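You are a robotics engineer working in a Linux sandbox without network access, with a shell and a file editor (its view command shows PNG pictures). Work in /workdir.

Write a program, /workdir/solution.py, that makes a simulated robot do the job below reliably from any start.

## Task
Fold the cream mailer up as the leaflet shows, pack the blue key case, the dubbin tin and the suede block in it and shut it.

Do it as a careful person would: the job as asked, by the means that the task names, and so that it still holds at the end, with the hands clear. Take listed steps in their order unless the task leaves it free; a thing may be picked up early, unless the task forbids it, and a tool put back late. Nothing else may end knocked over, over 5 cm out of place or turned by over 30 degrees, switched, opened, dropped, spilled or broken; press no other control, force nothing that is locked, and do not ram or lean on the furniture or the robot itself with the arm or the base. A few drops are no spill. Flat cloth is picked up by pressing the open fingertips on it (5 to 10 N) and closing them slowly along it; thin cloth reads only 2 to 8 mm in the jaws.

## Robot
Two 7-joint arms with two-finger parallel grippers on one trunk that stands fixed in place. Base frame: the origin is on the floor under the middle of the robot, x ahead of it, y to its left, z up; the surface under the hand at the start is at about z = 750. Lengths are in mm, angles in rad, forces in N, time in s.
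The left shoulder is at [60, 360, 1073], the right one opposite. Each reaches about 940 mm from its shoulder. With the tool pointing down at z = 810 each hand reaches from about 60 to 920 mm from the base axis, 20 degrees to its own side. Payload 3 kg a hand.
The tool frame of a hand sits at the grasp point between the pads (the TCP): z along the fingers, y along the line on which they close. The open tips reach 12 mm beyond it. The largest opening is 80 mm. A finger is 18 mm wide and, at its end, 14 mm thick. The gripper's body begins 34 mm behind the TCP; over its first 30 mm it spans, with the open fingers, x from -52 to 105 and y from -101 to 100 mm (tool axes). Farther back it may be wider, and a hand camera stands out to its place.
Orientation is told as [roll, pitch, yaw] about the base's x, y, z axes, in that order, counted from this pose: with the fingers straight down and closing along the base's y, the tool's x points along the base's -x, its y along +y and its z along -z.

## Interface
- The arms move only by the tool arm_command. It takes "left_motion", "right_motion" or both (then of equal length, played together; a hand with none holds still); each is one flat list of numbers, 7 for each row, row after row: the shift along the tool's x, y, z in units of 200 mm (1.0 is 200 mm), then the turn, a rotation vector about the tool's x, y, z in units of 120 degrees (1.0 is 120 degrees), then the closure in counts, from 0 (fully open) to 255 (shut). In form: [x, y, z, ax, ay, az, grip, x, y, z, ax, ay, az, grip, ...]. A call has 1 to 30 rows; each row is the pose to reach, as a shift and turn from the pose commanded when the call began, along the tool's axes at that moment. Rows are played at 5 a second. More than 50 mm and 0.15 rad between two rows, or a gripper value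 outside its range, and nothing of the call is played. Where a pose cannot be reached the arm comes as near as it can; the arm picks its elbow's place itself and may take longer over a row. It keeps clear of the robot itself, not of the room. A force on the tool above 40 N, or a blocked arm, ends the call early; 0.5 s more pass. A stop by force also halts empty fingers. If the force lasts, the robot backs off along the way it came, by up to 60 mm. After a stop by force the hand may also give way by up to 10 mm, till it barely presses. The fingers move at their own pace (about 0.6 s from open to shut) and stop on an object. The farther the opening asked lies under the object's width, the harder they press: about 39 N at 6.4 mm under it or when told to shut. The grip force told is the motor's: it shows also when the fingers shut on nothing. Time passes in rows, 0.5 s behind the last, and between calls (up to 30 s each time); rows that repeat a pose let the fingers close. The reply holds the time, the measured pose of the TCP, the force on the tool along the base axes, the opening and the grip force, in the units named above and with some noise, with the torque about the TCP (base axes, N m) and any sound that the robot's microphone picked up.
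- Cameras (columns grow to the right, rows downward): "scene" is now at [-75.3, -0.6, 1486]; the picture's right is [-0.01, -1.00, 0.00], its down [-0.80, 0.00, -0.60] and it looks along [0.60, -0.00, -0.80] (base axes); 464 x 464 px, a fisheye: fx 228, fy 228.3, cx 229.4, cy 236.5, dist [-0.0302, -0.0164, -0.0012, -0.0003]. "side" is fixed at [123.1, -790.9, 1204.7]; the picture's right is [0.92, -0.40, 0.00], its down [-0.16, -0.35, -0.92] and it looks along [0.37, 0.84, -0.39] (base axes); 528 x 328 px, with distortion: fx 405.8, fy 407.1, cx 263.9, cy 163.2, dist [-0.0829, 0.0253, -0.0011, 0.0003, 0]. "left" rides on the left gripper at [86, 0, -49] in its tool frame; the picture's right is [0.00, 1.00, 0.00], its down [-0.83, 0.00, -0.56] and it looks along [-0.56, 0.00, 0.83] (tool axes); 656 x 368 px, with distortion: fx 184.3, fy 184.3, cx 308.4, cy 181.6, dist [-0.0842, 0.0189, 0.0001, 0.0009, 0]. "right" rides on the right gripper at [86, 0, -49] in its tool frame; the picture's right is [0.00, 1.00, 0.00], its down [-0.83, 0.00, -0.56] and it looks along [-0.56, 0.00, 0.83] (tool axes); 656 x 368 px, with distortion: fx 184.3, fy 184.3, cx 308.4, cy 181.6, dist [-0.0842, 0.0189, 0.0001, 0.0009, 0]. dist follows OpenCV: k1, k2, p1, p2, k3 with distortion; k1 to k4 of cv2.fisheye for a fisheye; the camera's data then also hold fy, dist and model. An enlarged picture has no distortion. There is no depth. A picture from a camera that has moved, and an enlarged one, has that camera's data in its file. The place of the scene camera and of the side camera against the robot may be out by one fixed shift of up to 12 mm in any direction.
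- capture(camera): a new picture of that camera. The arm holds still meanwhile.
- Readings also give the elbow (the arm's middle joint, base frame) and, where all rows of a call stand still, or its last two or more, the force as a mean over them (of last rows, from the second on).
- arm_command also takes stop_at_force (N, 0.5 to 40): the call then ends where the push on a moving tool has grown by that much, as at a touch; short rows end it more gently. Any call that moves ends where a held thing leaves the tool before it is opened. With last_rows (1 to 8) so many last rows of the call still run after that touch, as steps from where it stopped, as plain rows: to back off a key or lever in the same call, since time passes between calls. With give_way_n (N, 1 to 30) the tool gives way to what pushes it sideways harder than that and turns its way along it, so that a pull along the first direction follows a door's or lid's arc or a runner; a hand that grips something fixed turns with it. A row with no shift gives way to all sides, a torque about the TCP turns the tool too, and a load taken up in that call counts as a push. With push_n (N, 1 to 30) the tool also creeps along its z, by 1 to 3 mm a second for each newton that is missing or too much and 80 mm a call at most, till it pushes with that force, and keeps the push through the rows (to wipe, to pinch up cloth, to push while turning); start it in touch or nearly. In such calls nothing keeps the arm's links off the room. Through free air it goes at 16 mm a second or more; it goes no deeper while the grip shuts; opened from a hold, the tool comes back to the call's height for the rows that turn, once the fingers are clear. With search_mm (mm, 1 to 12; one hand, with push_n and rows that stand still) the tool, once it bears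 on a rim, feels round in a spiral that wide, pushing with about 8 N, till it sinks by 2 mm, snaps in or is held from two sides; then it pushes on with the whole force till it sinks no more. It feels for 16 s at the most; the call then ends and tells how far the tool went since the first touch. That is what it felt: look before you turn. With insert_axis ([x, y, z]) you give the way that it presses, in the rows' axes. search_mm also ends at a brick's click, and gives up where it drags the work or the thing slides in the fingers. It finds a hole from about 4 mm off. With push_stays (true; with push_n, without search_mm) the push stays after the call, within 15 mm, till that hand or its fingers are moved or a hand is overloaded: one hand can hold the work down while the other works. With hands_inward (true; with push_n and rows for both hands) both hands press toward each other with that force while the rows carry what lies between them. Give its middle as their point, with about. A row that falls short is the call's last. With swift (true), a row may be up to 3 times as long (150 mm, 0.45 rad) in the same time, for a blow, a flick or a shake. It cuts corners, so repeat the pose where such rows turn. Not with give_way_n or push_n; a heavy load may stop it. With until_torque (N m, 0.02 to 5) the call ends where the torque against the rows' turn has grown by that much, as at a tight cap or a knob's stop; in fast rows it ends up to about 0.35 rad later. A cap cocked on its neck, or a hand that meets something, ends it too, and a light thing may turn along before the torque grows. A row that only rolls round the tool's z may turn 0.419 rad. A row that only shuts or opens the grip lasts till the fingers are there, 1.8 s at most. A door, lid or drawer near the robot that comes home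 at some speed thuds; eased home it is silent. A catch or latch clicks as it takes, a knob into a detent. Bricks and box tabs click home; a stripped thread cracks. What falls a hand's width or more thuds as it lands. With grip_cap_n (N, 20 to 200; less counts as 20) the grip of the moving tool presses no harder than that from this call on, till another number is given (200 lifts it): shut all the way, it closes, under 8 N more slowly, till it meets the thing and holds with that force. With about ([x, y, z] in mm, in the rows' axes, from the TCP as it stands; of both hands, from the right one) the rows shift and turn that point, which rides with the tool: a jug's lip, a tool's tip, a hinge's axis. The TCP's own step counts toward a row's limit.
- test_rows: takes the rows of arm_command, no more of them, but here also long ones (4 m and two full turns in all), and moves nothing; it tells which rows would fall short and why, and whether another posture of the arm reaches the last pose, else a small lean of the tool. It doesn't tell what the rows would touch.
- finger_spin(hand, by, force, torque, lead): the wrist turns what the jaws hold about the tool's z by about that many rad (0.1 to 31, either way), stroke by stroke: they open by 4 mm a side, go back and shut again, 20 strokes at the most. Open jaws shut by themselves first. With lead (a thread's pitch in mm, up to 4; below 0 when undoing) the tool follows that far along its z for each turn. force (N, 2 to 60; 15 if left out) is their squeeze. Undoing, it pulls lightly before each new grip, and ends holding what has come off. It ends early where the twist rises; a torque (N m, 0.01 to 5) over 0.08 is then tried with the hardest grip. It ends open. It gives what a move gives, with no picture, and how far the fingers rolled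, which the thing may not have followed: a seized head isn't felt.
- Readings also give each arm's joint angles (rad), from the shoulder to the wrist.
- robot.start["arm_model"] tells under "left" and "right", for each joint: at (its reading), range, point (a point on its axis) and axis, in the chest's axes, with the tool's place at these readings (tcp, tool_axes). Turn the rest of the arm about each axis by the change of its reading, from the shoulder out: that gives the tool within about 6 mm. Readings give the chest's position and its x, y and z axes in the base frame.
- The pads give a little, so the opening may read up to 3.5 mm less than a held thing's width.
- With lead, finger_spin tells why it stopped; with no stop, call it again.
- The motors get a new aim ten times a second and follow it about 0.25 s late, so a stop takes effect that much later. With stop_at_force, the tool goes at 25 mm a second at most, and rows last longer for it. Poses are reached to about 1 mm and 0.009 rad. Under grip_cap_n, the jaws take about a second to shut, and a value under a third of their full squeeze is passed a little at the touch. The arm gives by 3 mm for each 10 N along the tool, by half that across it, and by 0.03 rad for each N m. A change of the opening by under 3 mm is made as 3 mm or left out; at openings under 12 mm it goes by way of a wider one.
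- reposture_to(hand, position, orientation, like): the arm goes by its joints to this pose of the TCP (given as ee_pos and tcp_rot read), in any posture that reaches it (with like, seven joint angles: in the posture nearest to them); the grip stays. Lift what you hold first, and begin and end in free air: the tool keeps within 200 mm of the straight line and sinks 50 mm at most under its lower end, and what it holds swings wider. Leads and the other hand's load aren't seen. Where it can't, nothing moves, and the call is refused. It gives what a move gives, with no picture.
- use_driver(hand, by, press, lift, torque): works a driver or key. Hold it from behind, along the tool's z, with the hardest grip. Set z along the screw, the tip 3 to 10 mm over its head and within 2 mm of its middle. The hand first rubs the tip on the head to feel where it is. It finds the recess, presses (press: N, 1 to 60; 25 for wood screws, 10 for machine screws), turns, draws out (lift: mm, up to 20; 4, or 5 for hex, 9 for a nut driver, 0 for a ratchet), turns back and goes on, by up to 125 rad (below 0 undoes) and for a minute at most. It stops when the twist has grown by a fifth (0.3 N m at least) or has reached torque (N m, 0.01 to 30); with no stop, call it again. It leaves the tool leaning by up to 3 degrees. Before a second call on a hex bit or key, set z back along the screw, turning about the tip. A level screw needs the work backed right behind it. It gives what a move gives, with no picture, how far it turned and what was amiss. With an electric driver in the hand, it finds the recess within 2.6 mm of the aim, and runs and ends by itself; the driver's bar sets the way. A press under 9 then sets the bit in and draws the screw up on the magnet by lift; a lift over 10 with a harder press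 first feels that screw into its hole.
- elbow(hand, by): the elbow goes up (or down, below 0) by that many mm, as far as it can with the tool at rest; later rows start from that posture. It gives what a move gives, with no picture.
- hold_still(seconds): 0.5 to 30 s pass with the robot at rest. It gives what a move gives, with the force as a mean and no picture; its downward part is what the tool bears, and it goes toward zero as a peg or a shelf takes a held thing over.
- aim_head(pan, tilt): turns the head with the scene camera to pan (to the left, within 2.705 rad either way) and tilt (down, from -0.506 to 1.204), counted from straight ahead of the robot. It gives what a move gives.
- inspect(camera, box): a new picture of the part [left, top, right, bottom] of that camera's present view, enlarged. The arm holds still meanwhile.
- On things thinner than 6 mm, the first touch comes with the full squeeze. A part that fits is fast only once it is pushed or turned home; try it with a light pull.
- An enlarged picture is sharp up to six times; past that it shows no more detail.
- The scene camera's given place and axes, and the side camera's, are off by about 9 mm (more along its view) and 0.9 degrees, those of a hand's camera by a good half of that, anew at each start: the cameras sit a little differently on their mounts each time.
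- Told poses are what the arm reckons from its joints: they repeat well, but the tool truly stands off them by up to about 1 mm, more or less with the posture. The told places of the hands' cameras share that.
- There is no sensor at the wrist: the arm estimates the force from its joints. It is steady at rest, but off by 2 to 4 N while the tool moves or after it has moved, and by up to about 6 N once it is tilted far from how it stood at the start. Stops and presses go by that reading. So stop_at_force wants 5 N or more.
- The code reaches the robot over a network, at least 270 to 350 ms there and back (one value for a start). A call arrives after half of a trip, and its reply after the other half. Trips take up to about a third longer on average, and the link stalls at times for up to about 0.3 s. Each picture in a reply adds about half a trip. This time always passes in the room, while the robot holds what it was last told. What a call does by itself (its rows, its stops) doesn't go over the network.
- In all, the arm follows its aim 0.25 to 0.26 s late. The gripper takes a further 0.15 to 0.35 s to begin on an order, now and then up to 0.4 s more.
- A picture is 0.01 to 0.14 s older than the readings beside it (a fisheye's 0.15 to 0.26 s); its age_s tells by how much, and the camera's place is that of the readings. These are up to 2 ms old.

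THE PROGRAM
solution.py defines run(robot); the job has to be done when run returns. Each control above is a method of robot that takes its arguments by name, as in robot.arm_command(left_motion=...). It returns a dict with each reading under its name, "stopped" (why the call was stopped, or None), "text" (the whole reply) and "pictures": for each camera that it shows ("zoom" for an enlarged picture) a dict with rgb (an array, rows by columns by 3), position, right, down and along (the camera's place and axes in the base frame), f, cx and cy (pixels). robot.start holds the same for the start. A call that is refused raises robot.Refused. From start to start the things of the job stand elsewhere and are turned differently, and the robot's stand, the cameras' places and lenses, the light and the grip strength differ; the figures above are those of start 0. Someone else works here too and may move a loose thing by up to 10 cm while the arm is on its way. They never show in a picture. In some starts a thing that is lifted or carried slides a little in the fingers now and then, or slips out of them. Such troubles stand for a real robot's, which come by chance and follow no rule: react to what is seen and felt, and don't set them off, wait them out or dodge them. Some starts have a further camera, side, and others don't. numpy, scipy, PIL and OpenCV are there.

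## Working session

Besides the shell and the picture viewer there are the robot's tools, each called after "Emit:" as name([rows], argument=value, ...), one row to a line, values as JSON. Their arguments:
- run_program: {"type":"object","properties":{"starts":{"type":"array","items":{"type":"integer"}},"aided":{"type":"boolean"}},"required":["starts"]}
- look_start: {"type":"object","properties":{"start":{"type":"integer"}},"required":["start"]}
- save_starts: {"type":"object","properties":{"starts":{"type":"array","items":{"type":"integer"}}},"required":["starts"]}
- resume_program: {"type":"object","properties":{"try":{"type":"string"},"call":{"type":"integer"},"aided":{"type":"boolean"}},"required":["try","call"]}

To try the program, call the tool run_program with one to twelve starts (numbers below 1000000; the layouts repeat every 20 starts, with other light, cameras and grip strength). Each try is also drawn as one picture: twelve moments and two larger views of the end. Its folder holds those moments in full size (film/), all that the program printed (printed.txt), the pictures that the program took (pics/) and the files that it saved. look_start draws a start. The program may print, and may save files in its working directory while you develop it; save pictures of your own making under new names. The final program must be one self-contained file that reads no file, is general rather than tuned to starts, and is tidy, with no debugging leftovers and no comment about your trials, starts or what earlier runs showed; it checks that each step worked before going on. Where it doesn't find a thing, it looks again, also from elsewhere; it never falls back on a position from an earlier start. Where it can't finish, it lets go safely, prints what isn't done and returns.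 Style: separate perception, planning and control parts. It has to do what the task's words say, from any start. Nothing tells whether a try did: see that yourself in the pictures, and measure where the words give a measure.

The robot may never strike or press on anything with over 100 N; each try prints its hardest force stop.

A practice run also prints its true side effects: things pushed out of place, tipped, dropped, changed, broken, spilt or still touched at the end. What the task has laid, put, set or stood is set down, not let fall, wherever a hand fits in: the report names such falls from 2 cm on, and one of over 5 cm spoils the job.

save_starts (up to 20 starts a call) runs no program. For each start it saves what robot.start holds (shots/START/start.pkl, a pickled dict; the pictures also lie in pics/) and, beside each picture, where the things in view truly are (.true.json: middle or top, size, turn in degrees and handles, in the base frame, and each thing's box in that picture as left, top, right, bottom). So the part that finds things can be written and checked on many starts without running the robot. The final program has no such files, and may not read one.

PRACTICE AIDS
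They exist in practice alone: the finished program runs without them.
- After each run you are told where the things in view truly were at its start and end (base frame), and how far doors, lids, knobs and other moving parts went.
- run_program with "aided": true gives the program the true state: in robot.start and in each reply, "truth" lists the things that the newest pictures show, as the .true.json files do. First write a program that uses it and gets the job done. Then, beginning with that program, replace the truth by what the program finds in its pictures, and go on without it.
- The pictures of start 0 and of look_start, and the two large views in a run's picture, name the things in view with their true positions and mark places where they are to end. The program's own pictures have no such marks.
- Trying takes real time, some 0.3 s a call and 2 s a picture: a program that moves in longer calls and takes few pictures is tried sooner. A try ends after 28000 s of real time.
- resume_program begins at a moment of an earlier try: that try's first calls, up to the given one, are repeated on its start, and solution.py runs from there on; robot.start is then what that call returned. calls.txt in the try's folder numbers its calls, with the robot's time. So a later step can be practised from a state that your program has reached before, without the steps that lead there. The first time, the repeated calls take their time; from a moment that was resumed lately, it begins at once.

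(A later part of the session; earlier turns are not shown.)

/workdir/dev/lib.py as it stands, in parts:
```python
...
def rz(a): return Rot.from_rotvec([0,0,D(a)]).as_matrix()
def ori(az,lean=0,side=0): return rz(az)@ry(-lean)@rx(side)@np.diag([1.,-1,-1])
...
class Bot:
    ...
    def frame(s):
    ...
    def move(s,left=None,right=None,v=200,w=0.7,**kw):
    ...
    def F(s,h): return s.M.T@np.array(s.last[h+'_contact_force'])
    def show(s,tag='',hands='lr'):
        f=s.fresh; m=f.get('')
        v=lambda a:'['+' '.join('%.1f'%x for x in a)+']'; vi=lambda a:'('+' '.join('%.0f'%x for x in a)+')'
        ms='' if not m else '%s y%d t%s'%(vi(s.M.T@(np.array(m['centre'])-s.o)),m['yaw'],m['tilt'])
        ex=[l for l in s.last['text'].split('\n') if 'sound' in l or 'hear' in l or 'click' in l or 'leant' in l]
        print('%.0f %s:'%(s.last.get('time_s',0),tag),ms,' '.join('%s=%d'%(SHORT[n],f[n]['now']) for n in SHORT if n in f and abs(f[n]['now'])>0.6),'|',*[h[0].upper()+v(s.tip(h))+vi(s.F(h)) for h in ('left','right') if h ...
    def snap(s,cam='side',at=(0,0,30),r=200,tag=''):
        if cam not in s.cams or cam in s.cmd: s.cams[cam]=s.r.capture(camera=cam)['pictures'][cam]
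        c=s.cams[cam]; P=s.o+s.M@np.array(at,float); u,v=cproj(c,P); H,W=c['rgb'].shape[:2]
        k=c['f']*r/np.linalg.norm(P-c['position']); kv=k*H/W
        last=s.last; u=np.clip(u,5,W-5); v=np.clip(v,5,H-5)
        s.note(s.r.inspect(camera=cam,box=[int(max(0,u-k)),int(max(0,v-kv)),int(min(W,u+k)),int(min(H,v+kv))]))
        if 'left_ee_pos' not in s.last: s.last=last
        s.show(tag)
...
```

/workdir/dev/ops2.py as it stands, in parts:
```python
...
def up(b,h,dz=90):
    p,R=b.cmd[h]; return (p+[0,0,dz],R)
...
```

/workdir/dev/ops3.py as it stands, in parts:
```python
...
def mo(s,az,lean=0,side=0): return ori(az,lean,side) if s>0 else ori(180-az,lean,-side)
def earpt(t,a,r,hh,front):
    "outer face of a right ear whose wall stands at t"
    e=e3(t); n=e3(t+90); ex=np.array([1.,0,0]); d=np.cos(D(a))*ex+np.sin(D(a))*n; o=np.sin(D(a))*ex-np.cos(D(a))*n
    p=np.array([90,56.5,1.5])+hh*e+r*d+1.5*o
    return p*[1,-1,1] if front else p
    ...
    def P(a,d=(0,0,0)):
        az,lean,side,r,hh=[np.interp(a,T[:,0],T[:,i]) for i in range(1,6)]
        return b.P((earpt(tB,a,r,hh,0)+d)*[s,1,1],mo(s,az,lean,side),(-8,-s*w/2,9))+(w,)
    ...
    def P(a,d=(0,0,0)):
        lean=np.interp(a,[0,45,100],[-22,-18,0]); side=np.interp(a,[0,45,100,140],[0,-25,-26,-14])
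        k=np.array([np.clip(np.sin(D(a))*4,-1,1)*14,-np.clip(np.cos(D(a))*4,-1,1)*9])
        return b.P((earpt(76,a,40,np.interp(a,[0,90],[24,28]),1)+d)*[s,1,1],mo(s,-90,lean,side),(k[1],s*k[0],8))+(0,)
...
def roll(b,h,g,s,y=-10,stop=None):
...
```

```bash
cd /workdir; cat dev/geo.py; cat sheet.py; cat mk.sh
```

```text
import numpy as np,cv2
exec(open('/workdir/dev/lib.py').read().split('PARTS=')[0])
def mir(p): return [(-x,y) for x,y in p]
def flip(p): return [(x,-y) for x,y in p]
EAR=[(90,59),(135,59),(140,64),(140,99),(116,113),(90,115)]
WING=[(82,120),(90,122),(98,125.5),(106,132),(114,141),(122,152),(132,166),(132,202),(82,220)]
rect=lambda x0,x1,y0,y1:[(x0,y0),(x1,y0),(x1,y1),(x0,y1)]
# name: parent, hinge point, outward dir, polygon
PAN={'base':(None,None,None,rect(-93.2,93.2,-56.5,56.5)),
 'F':('base',(0,-56.5),(0,-1),rect(-90,90,-116.8,-56.5)),'B':('base',(0,56.5),(0,1),rect(-90,90,56.5,117.3)),
 'L':('B',(0,117.3),(0,1),rect(-82,82,117.3,227)),
 'T':('L',(0,227),(0,1),[(-77,227),(77,227),(77,259),(71,274),(55,281),(-55,281),(-71,274),(-77,259)])}
for n,s,f in (('r',1,lambda p:p),('l',-1,mir)):
    PAN[n+'f']=('F',(90*s,0),(s,0),f(flip(EAR))); PAN[n+'b']=('B',(90*s,0),(s,0),f(EAR)); PAN[n+'W']=('L',(82*s,0),(s,0),f(WING))
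    PAN[n+'O']=('base',(93.2*s,0),(s,0),f(rect(93.2,154.2,-58,58))); PAN[n+'T']=(n+'O',(154.2*s,0),(s,0),f(rect(154.2,161,-55,55)))
    PAN[n+'I']=(n+'T',(161*s,0),(s,0),f([(161,-54.5),(218.5,-51.5),(218.5,51.5),(161,54.5)]))
def frames(A):
    out={}
    for n,(par,h,u,_) in PAN.items():
        if par is None: out[n]=(np.eye(3),np.zeros(3)); continue
        R,t=out[par]; Q=Rot.from_rotvec(np.array([u[1],-u[0],0])*D(A.get(n,0))).as_matrix(); h=np.array([*h,1.5])
        out[n]=(R@Q,t+R@(h-Q@h))
    return out
def pt(A,n,x,y,z=1.5):
    R,t=frames(A)[n]; return R@np.array([x,y,z])+t
def samples(poly,st=3):
    p=np.array(poly,np.float32); lo,hi=p.min(0),p.max(0)
    g=[(x,y) for x in np.arange(lo[0],hi[0],st) for y in np.arange(lo[1],hi[1],st) if cv2.pointPolygonTest(p,(float(x),float(y)),False)>0]
    for a,b in zip(p,np.roll(p,-1,0)): g+=[a+(b-a)*k for k in np.linspace(0,1,int(np.linalg.norm(b-a)/1.5)+2)]
    g=np.array(g,float); return np.c_[g,np.full(len(g),1.5)]
SM={n:samples(v[3]) for n,v in PAN.items()}
def handboxes(w):
    "tool frame, origin at the tips"
    B={'palm':(-31,31,-101,101,-112,-46),'block':(-52,52,-45,45,-112,-46),'cam':(52,105,-25,25,-100,-46),'wrist':(-48,48,-48,48,-330,-112)}
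    for n,s in (('+',1),('-',-1)):
        for k,(a,b,z0,z1) in {'pad':(0,14,-18,0),'fin':(6,20,-32,-18),'fiN':(8,26,-46,-32)}.items():
            B[k+n]=(-9,9,*sorted((s*(w/2+a),s*(w/2+b))),z0,z1)
    return B
def clear(A,p,R,w,lim=8):
    fr=frames(A); out=[]
    for k,b in handboxes(w).items():
        lo,hi=np.array(b[::2]),np.array(b[1::2]); c,e=(lo+hi)/2,(hi-lo)/2
        zt=(p+R@c)[2]-np.abs(R[2])@e
        if zt<lim: out.append((zt,k,'table'))
        for n in PAN:
            q=np.abs((SM[n]@fr[n][0].T+fr[n][1]-p)@R-c)-e
            d=(np.linalg.norm(np.maximum(q,0),axis=1)+np.minimum(q.max(1),0)).min()-1.5
            if d<lim: out.append((d,k,n))
    return ' '.join('%s/%s=%.0f'%(k,n,d) for d,k,n in sorted(out))
def draw(A,hands,az=30,el=25,sc=1.3,size=(520,420),at=(0,0,70)):
    im=np.full((size[1],size[0],3),255,np.uint8); V=rx(el-90)@rz(-az)
    pr=lambda P:(((np.array(P)-at)@V.T)[:,:2]*[sc,-sc]+[size[0]/2,size[1]/2]).round().astype(np.int32)
    fr=frames(A)
    for n,v in PAN.items(): cv2.polylines(im,[pr(np.c_[v[3],np.full(len(v[3]),1.5)]@fr[n][0].T+fr[n][1])],True,(0,90,160),1,cv2.LINE_AA)
    for p,R,w in hands:
        for k,b in handboxes(w).items():
            C=pr(np.array([(x,y,z) for x in b[:2] for y in b[2:4] for z in b[4:]])@R.T+p)
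            for i in range(8):
                for j in (1,2,4):
                    if i&j==0: cv2.line(im,tuple(C[i]),tuple(C[i|j]),(0,0,0) if k[-1] in '+-' else (200,120,0),1,cv2.LINE_AA)
    return im
def dists(A,p,R,w,names=None):
    fr=frames(A); out={}; HB=handboxes(w)
    Q={n:(SM[n]@fr[n][0].T+fr[n][1]-p)@R for n in (names or PAN)}
    for k,b in HB.items():
        lo,hi=np.array(b[::2]),np.array(b[1::2]); c,e=(lo+hi)/2,(hi-lo)/2
        out[k,'table']=(p+R@c)[2]-np.abs(R[2])@e-3
        for n in Q:
            q=np.abs(Q[n]-c)-e; m=q.max(1); i=m<m.min()*1.8+3 if m.min()>0 else m<=m.min()
            out[k,n]=(np.linalg.norm(np.maximum(q[i],0),axis=1)+np.minimum(m[i],0)).min()-1.5
    return out
import cv2,glob,sys,numpy as np,os
# usage: sheet.py [run dir or -] [cols] [scale] [from] [to] [step]
a=sys.argv[1:]+[None]*6
d=a[0] if a[0] and a[0]!='-' else sorted(glob.glob('runs/*/'))[-1]
if not os.path.isdir(d): d=sorted(glob.glob('runs/'+d+'*/'))[-1]
cols=int(a[1] or 3); sc=float(a[2] or 1)
fs=[f for f in sorted(glob.glob(d+'/pics/*.png'),key=lambda f:int(os.path.basename(f).split('_')[0])) if not os.path.basename(f).startswith('000')]
fs=fs[int(a[3] or 0):int(a[4]) if a[4] else None:int(a[5] or 1)]
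W=int(528*sc);H=int(328*sc);ims=[]
for f in fs:
    i=cv2.imread(f); k=min(W/i.shape[1],H/i.shape[0]); i=cv2.resize(i,None,fx=k,fy=k,interpolation=cv2.INTER_AREA)[:H,:W]
    i=cv2.copyMakeBorder(i,0,H-i.shape[0],0,W-i.shape[1],0); cv2.putText(i,os.path.basename(f)[:-4],(3,14),0,0.5,(0,255,0),1); ims.append(i)
while len(ims)%cols: ims.append(ims[0]*0)
cv2.imwrite('pics/sheet.png',np.vstack([np.hstack(ims[i:i+cols]) for i in range(0,len(ims),cols)]))
print(d,len(fs))
#!/bin/bash
cat dev/lib.py "$@" > solution.py
```

View /workdir/pics/sheet.png

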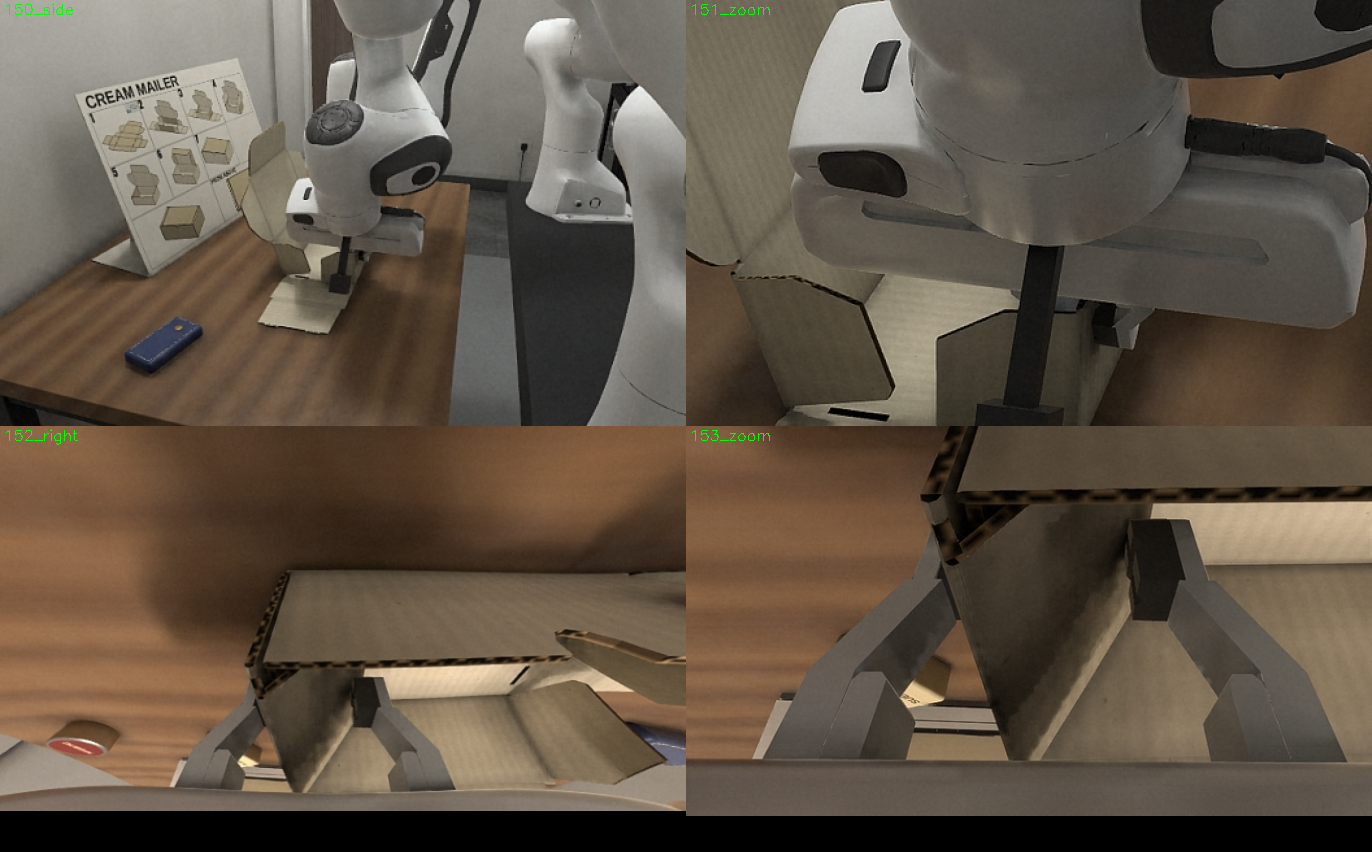

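```bash
cd /workdir; tail -25 runs/028_start17/printed.txt; tail -30 runs/028_start17/calls.txt | cut -c1-200
```

```text
212 be155: (0 0 1) y-89 t0 B=67 F=70 lb=151 rb=77 rf=85 | L[-16.7 36.3 38.3](-1 -2 -0)
215 be off: (0 0 2) y-89 t0 B=67 F=70 lb=78 rb=77 lf=-1 rf=85 | L[-62.2 -16.4 92.7](-1 1 -0)
frame [471.8  -0.4 750. ] -89.25
218 fe0: (-0 0 2) y-89 t0 F=70 lb=78 rb=77 lf=-1 rf=85 | L[-129.6 -84.5 17.0](-1 -1 -1)
220 fe45: (-0 2 3) y-90 t1 F=82 rO=1 lb=78 rb=77 lf=37 rf=85 | L[-130.6 -41.9 21.4](-1 -1 -2)
221 fe90: (-0 2 5) y-90 t2 F=83 rO=1 lb=78 rb=77 lf=90 rf=85 | L[-102.6 -23.8 28.8](-2 -2 -1)
223 fe135: (-0 2 2) y-90 t0 F=78 lb=78 rb=77 lf=139 rf=85 | L[-75.6 -25.5 28.2](-1 1 -0)
224 fe160: (-0 2 2) y-90 t0 B=67 F=74 lb=78 rb=77 lf=164 rf=85 | L[-65.5 -39.2 24.8](-1 1 -1)
226 fe off: (-0 2 2) y-90 t0 F=73 lb=78 rb=77 lf=84 rf=85 | L[-115.0 -30.5 77.2](-2 0 -2)
frame [474.1  -0.3 750. ] -90.02
229 : (1 -0 1) y-90 t0 lb=78 rb=77 lf=84 rf=85 | L[-180.1 -49.8 139.4](-1 0 0) R[201.8 -2.8 119.3](-1 1 -0)
frame [474.   -0.7 750. ] -90.0
233 holdF w 3.0: (-2 1 2) y-90 t0 B=69 F=90 lb=77 rb=77 lf=84 | L[-59.8 -55.7 37.1](-0 1 2)
233 : (-2 1 2) y-90 t0 B=69 F=90 lb=77 rb=77 lf=84 | L[-59.8 -55.7 37.1](-0 1 2) R[201.4 -2.8 119.3](-1 1 -1)
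frame [474.7   1.  750. ] -90.06
240 tipped: (-2 -1 20) y-90 t12 B=69 F=90 lO=11 lb=77 lf=84 rf=85 | L[-66.5 -56.8 43.4](-0 1 1) R[238.5 -10.3 45.9](-2 2 -2)
241 under: (-3 -1 20) y-90 t11 B=69 F=90 lO=11 lb=77 lf=84 rf=85 | L[-66.7 -56.7 43.5](-2 1 0) R[215.3 -10.6 44.2](-3 2 -1)
242 level: (-0 0 2) y-90 t0 B=69 F=90 rI=8 lO=0 rO=20 rT=9 lb=77 rb=77 lf=84 rf=85 | L[-58.7 -56.4 37.4](-3 -1 4) R[205.0 -10.6 44.2](0 0 -1)
245 O up: (-0 0 2) y-90 t0 F=89 rI=5 lO=0 rO=90 rT=6 lb=77 rb=90 lf=84 rf=89 | L[-58.6 -56.4 37.3](-1 0 2) R[94.2 -10.0 106.1](0 2 -1)
247 top: (-0 0 1) y-90 t0 F=89 rI=22 lO=0 rO=90 rT=61 lb=77 rb=100 lf=84 rf=90 | L[-58.5 -56.4 37.3](1 0 3) R[80.8 -10.2 63.7](1 -0 4)
250 I 40 w 40.8 f 1.3: (-0 0 1) y-90 t0 B=69 F=89 rI=91 lO=0 rO=90 rT=38 lb=77 rb=93 lf=84 rf=90 | L[-58.7 -56.5 37.3](-2 -1 0) R[73.8 -9.8 40.6](0 1 7)
252 I 80 w 34.6 f 17.1: (1 0 1) y-90 t0 B=70 F=89 rI=108 lO=0 rO=89 rT=31 lb=77 rb=89 lf=84 rf=89 | L[-57.5 -56.5 37.3](1 1 -0) R[78.4 -9.6 34.8](-13 -2 25)
255 shut w 33.5 f 17.6: (3 1 1) y-90 t0 B=70 F=89 rI=110 lO=0 rO=89 rT=31 lb=77 rb=89 lf=84 rf=89 | L[-55.8 -56.4 37.1](9 3 -4) R[80.5 -9.2 33.9](-12 -2 28)
255 : (3 1 2) y-90 t0 B=70 F=89 rI=110 lO=0 rO=89 rT=31 lb=77 rb=89 lf=84 rf=89 | L[-55.8 -56.4 37.1](9 3 -4) R[80.5 -9.2 33.9](-12 -2 28)
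255 : (3 1 1) y-90 t0 B=71 F=89 rI=110 lO=0 rO=89 rT=31 lb=77 rb=89 lf=84 rf=89 | L[-55.8 -56.4 37.1](9 3 -4) R[80.5 -9.2 33.9](-12 -2 28)
91 198.7 s arm_command
92 200.8 s arm_command
93 203.8 s arm_command
94 208.0 s arm_command
95 210.2 s arm_command
96 211.9 s arm_command
97 214.8 s arm_command
98 217.6 s arm_command
99 219.9 s arm_command
100 221.3 s arm_command
101 222.9 s arm_command
102 224.2 s arm_command
103 226.2 s arm_command
104 229.1 s arm_command
105 229.4 s inspect
106 233.3 s arm_command
107 233.7 s inspect
108 237.1 s arm_command
109 239.7 s arm_command
110 240.8 s arm_command
111 242.5 s arm_command
112 244.9 s arm_command
113 247.3 s arm_command
114 250.4 s arm_command
115 252.5 s arm_command
116 254.9 s arm_command
117 255.3 s capture
118 255.8 s inspect
119 256.3 s capture
120 256.8 s inspect
```

```bash
cd /workdir; cat >> dev/ops3.py <<'EOF'
def eartop(t,a,r=38):
    "top edge of the right back ear"
    return earpt(t,a,r,56.5-(r-26)*14/24,0)-1.5*np.array([1,0,0])
def squareB(b,h,s,tB,a):
    R=mo(s,-90,-20); P=lambda t,dz: b.P((eartop(t,a)+[0,0,dz])*[s,1,1],R)+(0,)
    b.move(**{h:[P(tB,50),P(tB,8)]})
    b.move(**{h:[P(tB,3),P(tB,0),P(tB+3,-1.5)]+[P(t,-2) for t in np.linspace(tB+7,96,5)]+[P(96,-2)]},v=60); b.show('sq')
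    b.move(**{h:[P(90,2),P(84,6),P(84,40)]}); b.show('sq off')
EOF
cat > dev/e9.py <<'EOF'
def run(robot):
    b=Bot(robot); b.o[:2]=474,0;b.M=rz(-90); b.snap('scene',at=(70,30,30),r=100); b.frame(); b.g['left']=0
    b.move(right=[b.P((200,-10,140),ori(-90))])
    squareB(b,'right',1,69,77)
    b.move(right=[b.P((240,-10,140),ori(-90))]);b.snap('scene',at=(70,30,30),r=100)
    roll(b,'right','left',1)
    b.snap('side',at=(60,0,30),r=150); b.snap('right',at=(90,0,50),r=90)
EOF
./mk.sh dev/ops2.py dev/ops3.py dev/e9.py
```

```text
(no output)
```

Emit:
resume_program(try="runs/028_start17", call=107, aided=true)

```text
start 17: the program ran to its end; ended at 267 s after 20 calls; force stops 0; side effects: mailer front is still touched; mailer right side is still touched; mailer right inner is still touched; picture: runs/029_start17/film.png
truly, at the start (base frame, mm): cream mailer middle [403.0, 3.0, 751.0], turned -91.0 degrees; blue key case middle [623.0, 300.0, 758.0], turned -105.0 degrees; cream mailer inside top [407.0, 3.0, 753.0], turned -91.0 degrees; dubbin tin middle [423.0, -266.0, 758.0], turned 6.0 degrees; suede block middle [618.0, -174.0, 758.0], turned -155.0 degrees; cream mailer left back ear middle [490.0, 117.0, 751.0], turned to 0.0 degrees (shut 90.0, open 0.0); cream mailer left inner wall middle [405.0, 194.0, 751.0], turned to 0.0 degrees (shut 90.0, open 0.0); cream mailer left wall top middle [404.0, 161.0, 751.0], turned to 0.0 degrees (shut 90.0, open 0.0); cream mailer left outer wall middle [404.0, 127.0, 751.0], turned to -0.0 degrees (shut 90.0, open 0.0); cream mailer left lid wing middle [577.0, 105.0, 751.0], turned to 0.0 degrees (shut 90.0, open 0.0); cream mailer back wall middle [490.0, 2.0, 751.0], turned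 to -0.0 degrees (shut 90.0, open 0.0); cream mailer left front ear middle [318.0, 118.0, 751.0], turned to -0.0 degrees (shut 90.0, open 0.0); cream mailer lid middle [575.0, 1.0, 751.0], turned to -0.0 degrees (shut 90.0, open 0.0); cream mailer tuck flap middle [657.0, 0.0, 751.0], turned to -0.0 degrees (shut 90.0, open 0.0); leaflet middle [775.0, -69.0, 895.0], turned -100.0 degrees; cream mailer front wall middle [316.0, 4.0, 751.0], turned to 0.0 degrees (shut 90.0, open 0.0)
truly, at the end (base frame, mm): cream mailer middle [474.0, -1.0, 752.0], turned -90.0 degrees; blue key case middle [623.0, 300.0, 758.0], turned -105.0 degrees; cream mailer inside top [478.0, -1.0, 753.0], turned -90.0 degrees; dubbin tin middle [600.0, -330.0, 758.0], turned 6.0 degrees; suede block middle [618.0, -174.0, 758.0], turned -155.0 degrees; cream mailer right inner wall middle [474.0, -82.0, 788.0], turned to 115.4 degrees (shut 90.0, open 0.0); cream mailer right outer wall middle [474.0, -95.0, 782.0], turned to 89.7 degrees (shut 90.0, open 0.0); cream mailer right front ear middle [442.0, -91.0, 781.0], turned to 89.5 degrees (shut 90.0, open 0.0); cream mailer right wall top middle [474.0, -92.0, 815.0], turned to 50.6 degrees (shut 90.0, open 0.0); cream mailer left front ear middle [443.0, 91.0, 781.0], turned to 84.1 degrees (shut 90.0, open 0.0); cream mailer right back ear middle [512.0, -92.0, 785.0], turned to 89.4 degrees (shut 90.0, open 0.0); cream mailer front wall middle [418.0, -1.0, 782.0], turned to 89.6 degrees (shut 90.0, open 0.0); cream mailer left outer wall middle [475.0, 123.0, 752.0], turned to 0.6 degrees (shut 90.0, open 0.0); cream mailer left back ear middle [513.0, 94.0, 785.0], turned to 77.8 degrees (shut 90.0, open 0.0); cream mailer back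 wall middle [537.0, -2.0, 782.0], turned to 78.5 degrees (shut 90.0, open 0.0); cream mailer left wall top middle [475.0, 157.0, 752.0], turned to 0.3 degrees (shut 90.0, open 0.0)
truly, parts that move: cream mailer left back ear turns from 90 (shut) to 0 (open) degrees: 0 at the start, -6.6 to 151 on the way, 77.8 at the end; cream mailer left inner wall turns from 90 (shut) to 0 (open) degrees: 0 at the start, 0 to 0.2 on the way, 0.2 at the end; cream mailer left wall top turns from 90 (shut) to 0 (open) degrees: 0 at the start, -0.2 to 0.3 on the way, 0.3 at the end; cream mailer left outer wall turns from 90 (shut) to 0 (open) degrees: -0 at the start, -0.1 to 11.4 on the way, 0.6 at the end; cream mailer left lid wing turns from 90 (shut) to 0 (open) degrees: 0 at the start, 0 to 0.2 on the way, 0.2 at the end; cream mailer back wall turns from 90 (shut) to 0 (open) degrees: -0 at the start, -0 to 92.5 on the way, 78.5 at the end; cream mailer left front ear turns from 90 (shut) to 0 (open) degrees: -0 at the start, -1.7 to 164 on the way, 84.1 at the end; cream mailer lid turns from 90 (shut) to 0 (open) degrees: -0 at the start, -0 to 0.3 on the way, 0.2 at the end
234 : (-1 1 2) y-90 t0 B=69 F=90 lb=77 rb=77 lf=84 | L[-58.9 -55.8 37.2](0 1 1) R[202.3 -2.8 119.3](-1 1 -1)
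frame [474.7   1.  750. ] -90.06
243 sq: (-1 1 2) y-89 t0 B=92 F=89 lb=77 rb=75 lf=84 rf=85 | L[-58.2 -56.3 37.3](-0 2 -0) R[98.1 15.8 49.9](-0 1 13)
244 sq off: (-0 0 2) y-90 t0 F=89 lb=77 rb=74 lf=84 rf=85 | L[-58.2 -56.7 37.5](-1 1 -1) R[98.5 24.5 94.2](-2 2 -1)
246 : (1 0 2) y-90 t0 B=79 F=89 lb=77 lf=84 rf=85 | L[-57.8 -56.7 37.5](-2 1 0) R[240.4 -10.6 140.1](-0 1 -0)
249 tipped: (-2 0 20) y-90 t12 B=77 F=89 lO=11 lb=77 lf=84 | L[-66.7 -56.5 43.6](-2 0 -1) R[239.2 -9.6 46.8](1 3 -1)
250 under: (-2 0 20) y-90 t12 B=77 F=89 lO=11 lb=77 lf=84 rf=84 | L[-66.7 -56.3 43.5](-1 0 -1) R[216.3 -10.7 44.3](-2 2 -2)
252 level: (-0 -1 2) y-90 t0 B=77 F=89 rI=9 lO=0 rO=19 rT=10 lb=77 rb=74 lf=84 rf=84 | L[-58.8 -56.8 37.4](-3 1 -1) R[205.3 -9.8 45.1](2 3 -1)
254 O up: (-0 -1 2) y-90 t0 F=89 rI=6 lO=0 rO=90 rT=6 lb=77 rb=90 lf=84 rf=89 | L[-58.4 -57.2 37.3](1 -0 1) R[95.0 -10.3 106.2](1 1 2)
257 top: (-0 -1 2) y-90 t0 F=89 rI=20 lO=0 rO=90 rT=63 lb=77 rb=98 lf=84 rf=90 | L[-58.4 -57.1 37.3](-1 0 -2) R[81.6 -10.2 63.8](0 3 4)
260 I 40 w 41.6 f 0.3: (1 -1 1) y-90 t0 B=75 F=89 rI=76 rO=89 rT=54 lb=77 rb=92 lf=84 rf=89 | L[-57.9 -57.1 37.2](2 2 0) R[74.9 -10.2 39.0](0 1 4)
262 I 80 w 25.9 f 16.3: (2 -1 1) y-90 t0 B=76 F=89 rI=109 rO=89 rT=45 lb=77 rb=89 lf=84 rf=89 | L[-56.9 -57.3 37.3](7 3 -2) R[83.8 -10.4 28.1](-3 -4 18)
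265 shut w 21.6 f 16.1: (3 -1 2) y-90 t0 B=77 F=89 rI=114 rO=89 rT=47 lb=77 rb=89 lf=84 rf=89 | L[-55.9 -57.3 37.4](7 1 -2) R[86.9 -10.3 25.9](-7 -1 7)
265 : (3 -1 1) y-90 t0 B=77 F=89 rI=114 rO=89 rT=48 lb=77 rb=89 lf=84 rf=89 | L[-55.9 -57.3 37.4](7 1 -2) R[86.9 -10.3 25.9](-7 -1 7)
265 : (3 -1 2) y-90 t0 B=78 F=89 rI=115 rO=89 rT=50 lb=77 rb=89 lf=84 rf=89 | L[-55.9 -57.3 37.4](7 1 -2) R[86.9 -10.3 25.9](-7 -1 7)
```

```bash
cd /workdir; tail -8 runs/029_start17/calls.txt; python sheet.py - 2 1.2 -4
cat > dev/e9.py <<'EOF'
def run(robot):
    b=Bot(robot); b.o[:2]=474,0;b.M=rz(-90); b.snap('scene',at=(70,30,30),r=100); b.frame(); b.g['left']=0; b.g['right']=0
    h='right'; s=1;y=-10
    def P(p,tilt,off,w): return b.P((np.array(p)+[0,y,0])*[s,1,1],mo(s,-90,0,-tilt),(0,s*off[0],12-off[1]))+(w,)
    b.move(**{h:[P((88,0,24),0,(0,0),0)]*6},grip_cap_n=200); b.show('shut w %.1f f %.1f'%(b.last[h+'_grip_width'],b.last[h+'_finger_force']))
    for z in (21,19,17):
        b.move(**{h:[P((89,0,z),0,(0,0),0)]*4}); b.show('z%d w %.1f f %.1f'%(z,b.last[h+'_grip_width'],b.last[h+'_finger_force']))
    print(b.last['text'][:1500])
    b.move(**{h:[30,30,30]}); b.show('open')
    b.move(**{h:[up(b,h,70)]}); b.show('up'); b.snap('right',at=(90,0,50),r=90)
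    print({k:v for k,v in b.fresh.items() if 'right inner' in k})
EOF
./mk.sh dev/ops2.py dev/ops3.py dev/e9.py
```

```text
120 256.7 s arm_command
121 259.9 s arm_command
122 261.9 s arm_command
123 264.9 s arm_command
124 265.2 s capture
125 265.7 s inspect
126 266.2 s capture
127 266.7 s inspect
runs/029_start17/ 4
```

View /workdir/pics/sheet.png

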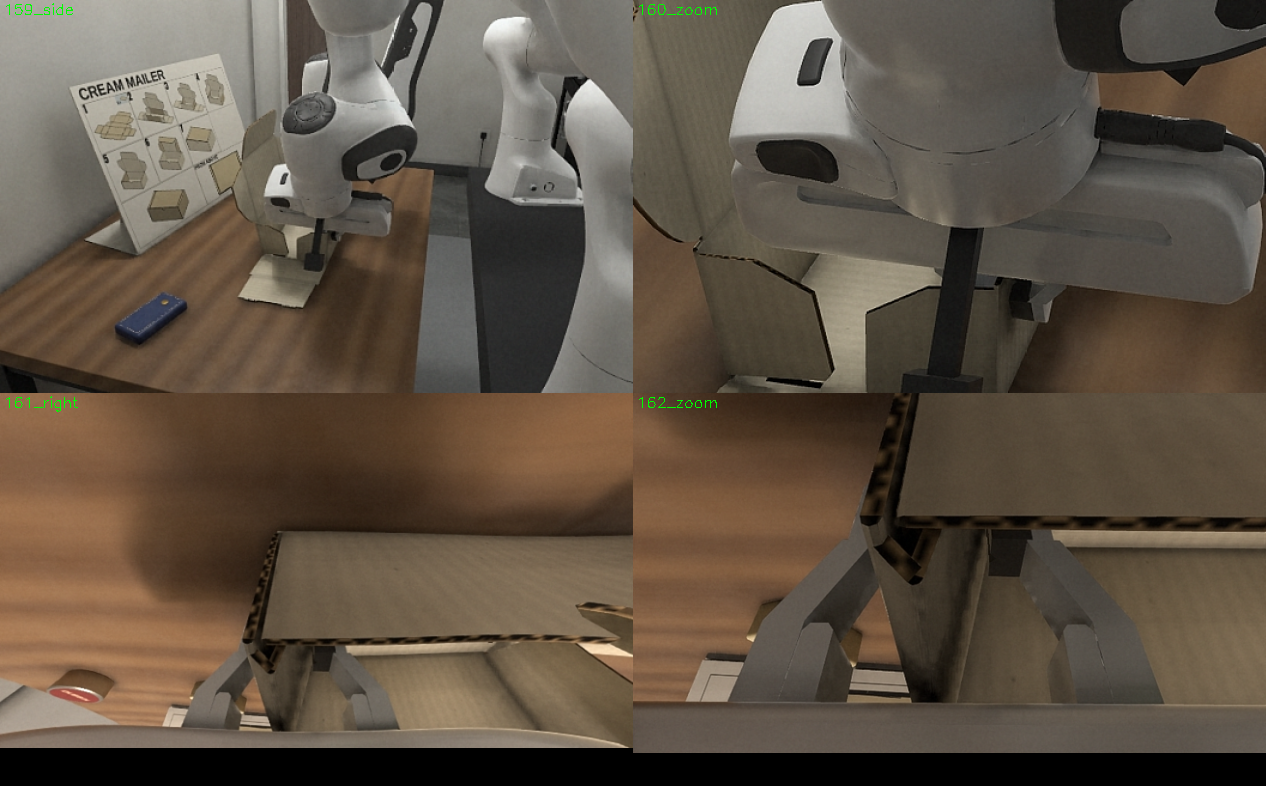

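Emit:
resume_program(try="runs/029_start17", call=123, aided=true)

```text
start 17: the program ran to its end; ended at 278 s after 10 calls; force stops 0; side effects: mailer front is still touched; mailer right inner is still touched; picture: runs/030_start17/film.png
truly, at the start (base frame, mm): cream mailer middle [403.0, 3.0, 751.0], turned -91.0 degrees; blue key case middle [623.0, 300.0, 758.0], turned -105.0 degrees; cream mailer inside top [407.0, 3.0, 753.0], turned -91.0 degrees; dubbin tin middle [423.0, -266.0, 758.0], turned 6.0 degrees; suede block middle [618.0, -174.0, 758.0], turned -155.0 degrees; cream mailer left back ear middle [490.0, 117.0, 751.0], turned to 0.0 degrees (shut 90.0, open 0.0); cream mailer left inner wall middle [405.0, 194.0, 751.0], turned to 0.0 degrees (shut 90.0, open 0.0); cream mailer left wall top middle [404.0, 161.0, 751.0], turned to 0.0 degrees (shut 90.0, open 0.0); cream mailer left outer wall middle [404.0, 127.0, 751.0], turned to -0.0 degrees (shut 90.0, open 0.0); cream mailer left lid wing middle [577.0, 105.0, 751.0], turned to 0.0 degrees (shut 90.0, open 0.0); cream mailer back wall middle [490.0, 2.0, 751.0], turned to -0.0 degrees (shut 90.0, open 0.0); cream mailer left front ear middle [318.0, 118.0, 751.0], turned to -0.0 degrees (shut 90.0, open 0.0); cream mailer lid middle [575.0, 1.0, 751.0], turned to -0.0 degrees (shut 90.0, open 0.0); cream mailer tuck flap middle [657.0, 0.0, 751.0], turned to -0.0 degrees (shut 90.0, open 0.0); leaflet middle [775.0, -69.0, 895.0], turned -100.0 degrees; cream mailer front wall middle [316.0, 4.0, 751.0], turned to 0.0 degrees (shut 90.0, open 0.0)
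truly, at the end (base frame, mm): cream mailer middle [475.0, 0.0, 753.0], turned -90.0 degrees; blue key case middle [623.0, 300.0, 758.0], turned -105.0 degrees; cream mailer inside top [479.0, 0.0, 755.0], turned -90.0 degrees; dubbin tin middle [600.0, -330.0, 758.0], turned 6.0 degrees; suede block middle [618.0, -174.0, 758.0], turned -155.0 degrees; cream mailer right inner wall middle [474.0, -101.0, 822.0], turned to 73.4 degrees (shut 90.0, open 0.0); cream mailer left front ear middle [443.0, 93.0, 781.0], turned to 84.1 degrees (shut 90.0, open 0.0); cream mailer right wall top middle [474.0, -129.0, 809.0], turned to 32.8 degrees (shut 90.0, open 0.0); cream mailer right front ear middle [443.0, -91.0, 784.0], turned to 86.7 degrees (shut 90.0, open 0.0); cream mailer front wall middle [418.0, 0.0, 784.0], turned to 89.8 degrees (shut 90.0, open 0.0); cream mailer right outer wall middle [474.0, -111.0, 780.0], turned to 53.6 degrees (shut 90.0, open 0.0); cream mailer right lid wing middle [549.0, -103.0, 871.0], turned to 0.2 degrees (shut 90.0, open 0.0); cream mailer left outer wall middle [475.0, 124.0, 752.0], turned to 1.2 degrees (shut 90.0, open 0.0); cream mailer left back ear middle [512.0, 95.0, 784.0], turned to 77.8 degrees (shut 90.0, open 0.0); cream mailer left wall top middle [475.0, 157.0, 752.0], turned to 0.3 degrees (shut 90.0, open 0.0); cream mailer lid middle [549.0, 2.0, 868.0], turned to 0.1 degrees (shut 90.0, open 0.0)
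truly, parts that move: cream mailer left back ear turns from 90 (shut) to 0 (open) degrees: 0 at the start, 0 to 77.9 on the way, 77.8 at the end; cream mailer left inner wall turns from 90 (shut) to 0 (open) degrees: 0 at the start, 0 to 0.2 on the way, 0.2 at the end; cream mailer left wall top turns from 90 (shut) to 0 (open) degrees: 0 at the start, -0.1 to 0.3 on the way, 0.3 at the end; cream mailer left outer wall turns from 90 (shut) to 0 (open) degrees: -0 at the start, -0.1 to 11.4 on the way, 1.2 at the end; cream mailer left lid wing turns from 90 (shut) to 0 (open) degrees: 0 at the start, 0 to 0.2 on the way, 0.2 at the end; cream mailer back wall turns from 90 (shut) to 0 (open) degrees: -0 at the start, -0 to 92.5 on the way, 81.2 at the end; cream mailer left front ear turns from 90 (shut) to 0 (open) degrees: -0 at the start, -0 to 84.2 on the way, 84.1 at the end; cream mailer lid turns from 90 (shut) to 0 (open) degrees: -0 at the start, -0 to 0.2 on the way, 0.1 at the end
265 : (2 -0 1) y-90 t0 B=77 F=89 rI=114 rO=89 rT=48 lb=77 rb=89 lf=84 rf=89 | L[-56.7 -56.5 37.4](7 1 -2) R[86.2 -9.7 26.1](-7 -1 7)
frame [474.4  -2.  750. ] -90.14
268 shut w 9.2 f 22.1: (-1 -0 2) y-90 t0 B=79 F=89 rI=123 rO=90 rT=54 lb=77 rb=90 lf=84 rf=90 | L[-59.2 -56.8 37.3](4 -1 0) R[89.2 -10.0 23.0](-6 2 7)
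270 z21 w 8.9 f 21.0: (-1 -0 2) y-90 t0 B=79 F=89 rI=122 rO=90 rT=57 lb=77 rb=90 lf=84 rf=89 | L[-59.2 -56.8 37.3](5 1 -1) R[89.3 -9.9 22.8](-6 -1 16)
271 z19 w 8.9 f 20.8: (-1 -0 1) y-90 t0 B=80 F=89 rI=121 rO=90 rT=58 lb=77 rb=90 lf=84 rf=89 | L[-59.2 -56.8 37.3](5 1 -1) R[89.4 -9.8 22.6](-2 -3 23)
273 z17 w 8.9 f 20.8: (-1 -0 1) y-90 t0 B=81 F=89 rI=119 rO=90 rT=59 lb=77 rb=89 lf=84 rf=89 | L[-59.3 -56.8 37.3](5 1 -1) R[89.1 -10.3 22.2](-5 -3 23)
time_s: 272.9
left_ee_pos: [417.7, 63.5, 797.7]
left_tcp_rot: [0.004, -0.527, -1.576]
left_contact_force: [0.5, -4.6, -1.2]
left_mean force: [0.81, -4.97, -0.74]
left_wrist_torque: [-0.11, -0.25, -0.07]
left_grip_width: 3.0
left_finger_force: 22.9
left_joint angles: [2.789, -0.618, -2.129, 2.546, 0.969, -0.065, -2.058]
left_elbow: [288.9, 370.0, 1304.9]
right_ee_pos: [463.8, -91.1, 784.2]
right_tcp_rot: [0.0, -0.005, 0.0]
right_contact_force: [-3.3, 4.8, 23.5]
right_mean force: [-3.94, 4.2, 24.75]
right_wrist_torque: [-0.2, 0.24, -0.07]
right_grip_width: 8.9
right_finger_force: 20.8
right_joint angles: [0.916, 0.426, -0.274, 2.414, 0.344, 0.33, 0.339]
right_elbow: [201.0, -212.8, 1328.1]
right joints allow a turn about the tool's z of: [1.047, -5.061]
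chest position: [-0.4, -0.0, 1072.8]
chest axes: [[1.0, 0.0, 0.0004], [0.0, 1.0, 0.0], [-0.0004, 0.0, 1.0]]
head pan, tilt: [0.318, 0.534]
276 open: (-2 -0 2) y-90 t0 B=81 F=89 rI=113 rO=89 rT=52 lb=77 rb=89 lf=84 rf=89 | L[-60.9 -56.3 37.0](-0 -0 -0) R[88.0 -10.5 22.3](-1 1 1)
277 up: (-2 -0 3) y-90 t1 F=89 rI=73 lO=1 rO=53 rT=32 lb=77 rb=80 lf=84 rf=86 | L[-61.4 -56.3 37.5](-3 0 2) R[91.9 -10.1 83.2](0 2 0)
277 : (-2 1 3) y-90 t1 F=89 rI=73 lO=1 rO=53 rT=32 lb=77 lf=84 rf=86 | L[-61.4 -56.3 37.5](-3 0 2) R[91.9 -10.1 83.2](0 2 0)
{'right inner wall': {'name': 'cream mailer right inner wall', 'centre': [474.0, -101.0, 822.0], 'handles': [[474.0, -80.0, 829.0]], 'moves': 'turns', 'axis': [-1.0, 0.0, 0.0], 'pivot': [474.0, -129.0, 812.0], 'now': 73.4, 'shut_open': [90.0, 0.0]}}
```

```bash
cd /workdir; tail -11 runs/030_start17/calls.txt
cat > dev/e9.py <<'EOF'
def run(robot):
    b=Bot(robot); b.o[:2]=474,0;b.M=rz(-90); b.snap('scene',at=(70,30,30),r=100); b.frame(); b.g['left']=0; b.g['right']=0
    h='right'; s=1;y=-10
    def P(p,tilt,off,w): return b.P((np.array(p)+[0,y,0])*[s,1,1],mo(s,-90,0,-tilt),(0,s*off[0],12-off[1]))+(w,)
    sh=lambda t:b.show('%s w %.1f f %.1f'%(t,b.last[h+'_grip_width'],b.last[h+'_finger_force']))
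    b.move(**{h:[P((89.5,0,21),0,(0,0),13)]*6},grip_cap_n=200); sh('loose')
    for z in (19,17,15,13,11,9,7):
        b.move(**{h:[P((89.5,0,z),0,(0,0),13)]*3}); sh('z%d'%z)
        if b.F(h)[2]>27: break
    b.move(**{h:[P((89.5,0,z),0,(0,0),0)]*4}); sh('pinch')
    b.move(**{h:[P((89.5,0,z),0,(0,0),13)]*4}); sh('loose')
    b.move(**{h:[30,30,30]}); b.show('open')
    b.move(**{h:[up(b,h,70)]}); b.show('up'); b.snap('right',at=(90,0,50),r=90)
EOF
./mk.sh dev/ops2.py dev/ops3.py dev/e9.py
```

```text
123 264.9 s arm_command
124 265.2 s capture
125 265.7 s inspect
126 267.9 s arm_command
127 269.6 s arm_command
128 271.2 s arm_command
129 272.9 s arm_command
130 275.8 s arm_command
131 277.0 s arm_command
132 277.3 s capture
133 277.9 s inspect
```

Emit:
resume_program(try="runs/030_start17", call=126, aided=true)

```text
start 17: the program ran to its end; ended at 288 s after 14 calls; force stops 0; side effects: mailer front is still touched; mailer right inner is still touched; picture: runs/031_start17/film.png
truly, at the start (base frame, mm): cream mailer middle [403.0, 3.0, 751.0], turned -91.0 degrees; blue key case middle [623.0, 300.0, 758.0], turned -105.0 degrees; cream mailer inside top [407.0, 3.0, 753.0], turned -91.0 degrees; dubbin tin middle [423.0, -266.0, 758.0], turned 6.0 degrees; suede block middle [618.0, -174.0, 758.0], turned -155.0 degrees; cream mailer left back ear middle [490.0, 117.0, 751.0], turned to 0.0 degrees (shut 90.0, open 0.0); cream mailer left inner wall middle [405.0, 194.0, 751.0], turned to 0.0 degrees (shut 90.0, open 0.0); cream mailer left wall top middle [404.0, 161.0, 751.0], turned to 0.0 degrees (shut 90.0, open 0.0); cream mailer left outer wall middle [404.0, 127.0, 751.0], turned to -0.0 degrees (shut 90.0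, open 0.0); cream mailer left lid wing middle [577.0, 105.0, 751.0], turned to 0.0 degrees (shut 90.0, open 0.0); cream mailer back wall middle [490.0, 2.0, 751.0], turned to -0.0 degrees (shut 90.0, open 0.0); cream mailer left front ear middle [318.0, 118.0, 751.0], turned to -0.0 degrees (shut 90.0, open 0.0); cream mailer lid middle [575.0, 1.0, 751.0], turned to -0.0 degrees (shut 90.0, open 0.0); cream mailer tuck flap middle [657.0, 0.0, 751.0], turned to -0.0 degrees (shut 90.0, open 0.0); leaflet middle [775.0, -69.0, 895.0], turned -100.0 degrees; cream mailer front wall middle [316.0, 4.0, 751.0], turned to 0.0 degrees (shut 90.0, open 0.0)
truly, at the end (base frame, mm): cream mailer middle [474.0, 0.0, 753.0], turned -90.0 degrees; blue key case middle [623.0, 300.0, 758.0], turned -105.0 degrees; cream mailer inside top [478.0, 0.0, 754.0], turned -90.0 degrees; dubbin tin middle [600.0, -330.0, 758.0], turned 6.0 degrees; suede block middle [618.0, -174.0, 758.0], turned -155.0 degrees; cream mailer right inner wall middle [474.0, -102.0, 818.0], turned to 72.4 degrees (shut 90.0, open 0.0); cream mailer left front ear middle [443.0, 93.0, 781.0], turned to 84.1 degrees (shut 90.0, open 0.0); cream mailer right wall top middle [474.0, -131.0, 806.0], turned to 38.9 degrees (shut 90.0, open 0.0); cream mailer right front ear middle [443.0, -91.0, 783.0], turned to 86.5 degrees (shut 90.0, open 0.0); cream mailer right outer wall middle [474.0, -112.0, 778.0], turned to 51.3 degrees (shut 90.0, open 0.0); cream mailer front wall middle [418.0, 0.0, 783.0], turned to 89.8 degrees (shut 90.0, open 0.0); cream mailer right lid wing middle [548.0, -103.0, 870.0], turned to 0.2 degrees (shut 90.0, open 0.0); cream mailer left outer wall middle [475.0, 124.0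, 752.0], turned to 0.9 degrees (shut 90.0, open 0.0); cream mailer left back ear middle [511.0, 95.0, 784.0], turned to 77.8 degrees (shut 90.0, open 0.0); cream mailer left wall top middle [475.0, 158.0, 752.0], turned to 0.3 degrees (shut 90.0, open 0.0); cream mailer lid middle [549.0, 1.0, 867.0], turned to 0.1 degrees (shut 90.0, open 0.0)
truly, parts that move: cream mailer left back ear turns from 90 (shut) to 0 (open) degrees: 0 at the start, 0 to 77.8 on the way, 77.8 at the end; cream mailer left inner wall turns from 90 (shut) to 0 (open) degrees: 0 at the start, 0 to 0 on the way, 0 at the end; cream mailer left wall top turns from 90 (shut) to 0 (open) degrees: 0 at the start, 0 to 0.3 on the way, 0.3 at the end; cream mailer left outer wall turns from 90 (shut) to 0 (open) degrees: -0 at the start, -0 to 1 on the way, 0.9 at the end; cream mailer left lid wing turns from 90 (shut) to 0 (open) degrees: 0 at the start, 0 to 0 on the way, 0 at the end; cream mailer back wall turns from 90 (shut) to 0 (open) degrees: -0 at the start, -0 to 82.4 on the way, 82.3 at the end; cream mailer left front ear turns from 90 (shut) to 0 (open) degrees: -0 at the start, -0 to 84.1 on the way, 84.1 at the end; cream mailer lid turns from 90 (shut) to 0 (open) degrees: -0 at the start, -0 to 0.1 on the way, 0.1 at the end
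268 : (1 -0 2) y-90 t0 B=79 F=89 rI=122 rO=90 rT=55 lb=77 lf=84 rf=89 | L[-57.3 -56.4 37.3](4 -1 0) R[91.3 -10.1 22.9](-6 3 7)
frame [474.4  -1.4 750. ] -90.22
271 loose w 14.0 f 2.8: (-0 -0 2) y-90 t0 B=80 F=89 rI=121 rO=90 rT=51 lb=77 lf=84 rf=89 | L[-58.7 -56.9 37.3](3 -0 -0) R[88.4 -9.8 21.7](-7 1 8)
272 z19 w 13.5 f 1.6: (-0 -0 1) y-90 t0 B=80 F=89 rI=119 rO=90 rT=54 lb=77 lf=84 rf=89 | L[-58.7 -56.9 37.3](5 1 -1) R[88.5 -9.7 21.5](-7 -1 13)
274 z17 w 13.5 f 0.4: (-0 -0 2) y-90 t0 B=81 F=89 rI=116 rO=90 rT=57 lb=77 lf=84 rf=89 | L[-58.7 -56.8 37.3](4 1 -0) R[88.1 -9.4 20.9](-6 -2 18)
275 z15 w 13.5 f 1.2: (-0 -0 2) y-90 t0 B=81 F=89 rI=109 rO=89 rT=65 lb=77 lf=84 rf=89 | L[-58.7 -56.9 37.3](4 1 -1) R[88.1 -9.4 20.3](-4 -5 24)
277 z13 w 14.0 f 1.9: (-0 -0 1) y-90 t0 B=82 F=89 rI=103 rO=89 rT=71 lb=77 lf=84 rf=89 | L[-58.8 -56.8 37.3](4 1 -1) R[88.0 -9.3 19.8](-4 -5 26)
278 z11 w 14.0 f 2.5: (-0 -0 1) y-90 t0 B=82 F=89 rI=103 rO=89 rT=71 lb=77 lf=84 rf=89 | L[-58.8 -56.8 37.3](4 1 0) R[87.9 -9.2 19.7](-4 -4 32)
280 pinch w 13.2 f 21.3: (-0 -0 1) y-90 t0 B=82 F=89 rI=103 rO=89 rT=71 lb=77 lf=84 rf=89 | L[-58.8 -56.9 37.3](4 1 0) R[88.0 -9.1 19.7](-3 -4 31)
283 loose w 13.2 f 1.3: (-1 -0 2) y-90 t0 B=82 F=89 rI=110 rO=89 rT=65 lb=77 lf=84 rf=89 | L[-60.0 -56.4 37.3](1 -1 -1) R[88.0 -9.2 20.6](-2 3 1)
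285 open: (-1 -0 1) y-90 t0 B=82 F=89 rI=103 rO=89 rT=61 lb=77 lf=84 rf=89 | L[-60.2 -56.5 37.3](-0 -1 -1) R[87.9 -9.2 21.0](-1 2 1)
286 up: (-1 1 3) y-90 t1 F=89 rI=72 lO=1 rO=51 rT=38 lb=77 lf=84 rf=86 | L[-60.9 -56.6 37.8](-2 1 0) R[90.9 -9.6 77.8](-1 1 -0)
286 : (-1 -0 3) y-90 t1 F=89 rI=72 lO=0 rO=51 rT=38 lb=77 lf=84 rf=86 | L[-60.9 -56.6 37.8](-2 1 0) R[90.9 -9.6 77.8](-1 1 -0)
```

```bash
cd /workdir; cat > dev/e9.py <<'EOF'
def run(robot):
    b=Bot(robot); b.o[:2]=474,0;b.M=rz(-90); b.snap('scene',at=(70,30,30),r=100); b.frame(); b.g['left']=0; b.g['right']=41
    h='right'; s=1;y=-10
    def P(p,tilt,off,w): return b.P((np.array(p)+[0,y,0])*[s,1,1],mo(s,-90,0,-tilt),(0,s*off[0],12-off[1]))+(w,)
    sh=lambda t:b.show('%s w %.1f f %.1f'%(t,b.last[h+'_grip_width'],b.last[h+'_finger_force']))
    b.move(**{h:[P((94.7-w/2,0,z),0,(0,0),w) for w,z in ((34,32),(28,28),(22,26),(16,25),(9.5,24),(9.5,24),(9.5,24))]},grip_cap_n=200); sh('shut')
    for z in (21,19,17,15,13,11,9,7):
        b.move(**{h:[P((89.8,0,z),0,(0,0),9.5)]*2}); sh('z%d'%z)
        if b.F(h)[2]>29: break
    b.move(**{h:[P((89.8,0,22),0,(0,0),9.5),30,30,30]}); b.show('open')
    b.move(**{h:[up(b,h,70)]}); b.show('up'); b.snap('right',at=(90,0,50),r=90)
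EOF
./mk.sh dev/ops2.py dev/ops3.py dev/e9.py
```

```text
(no output)
```

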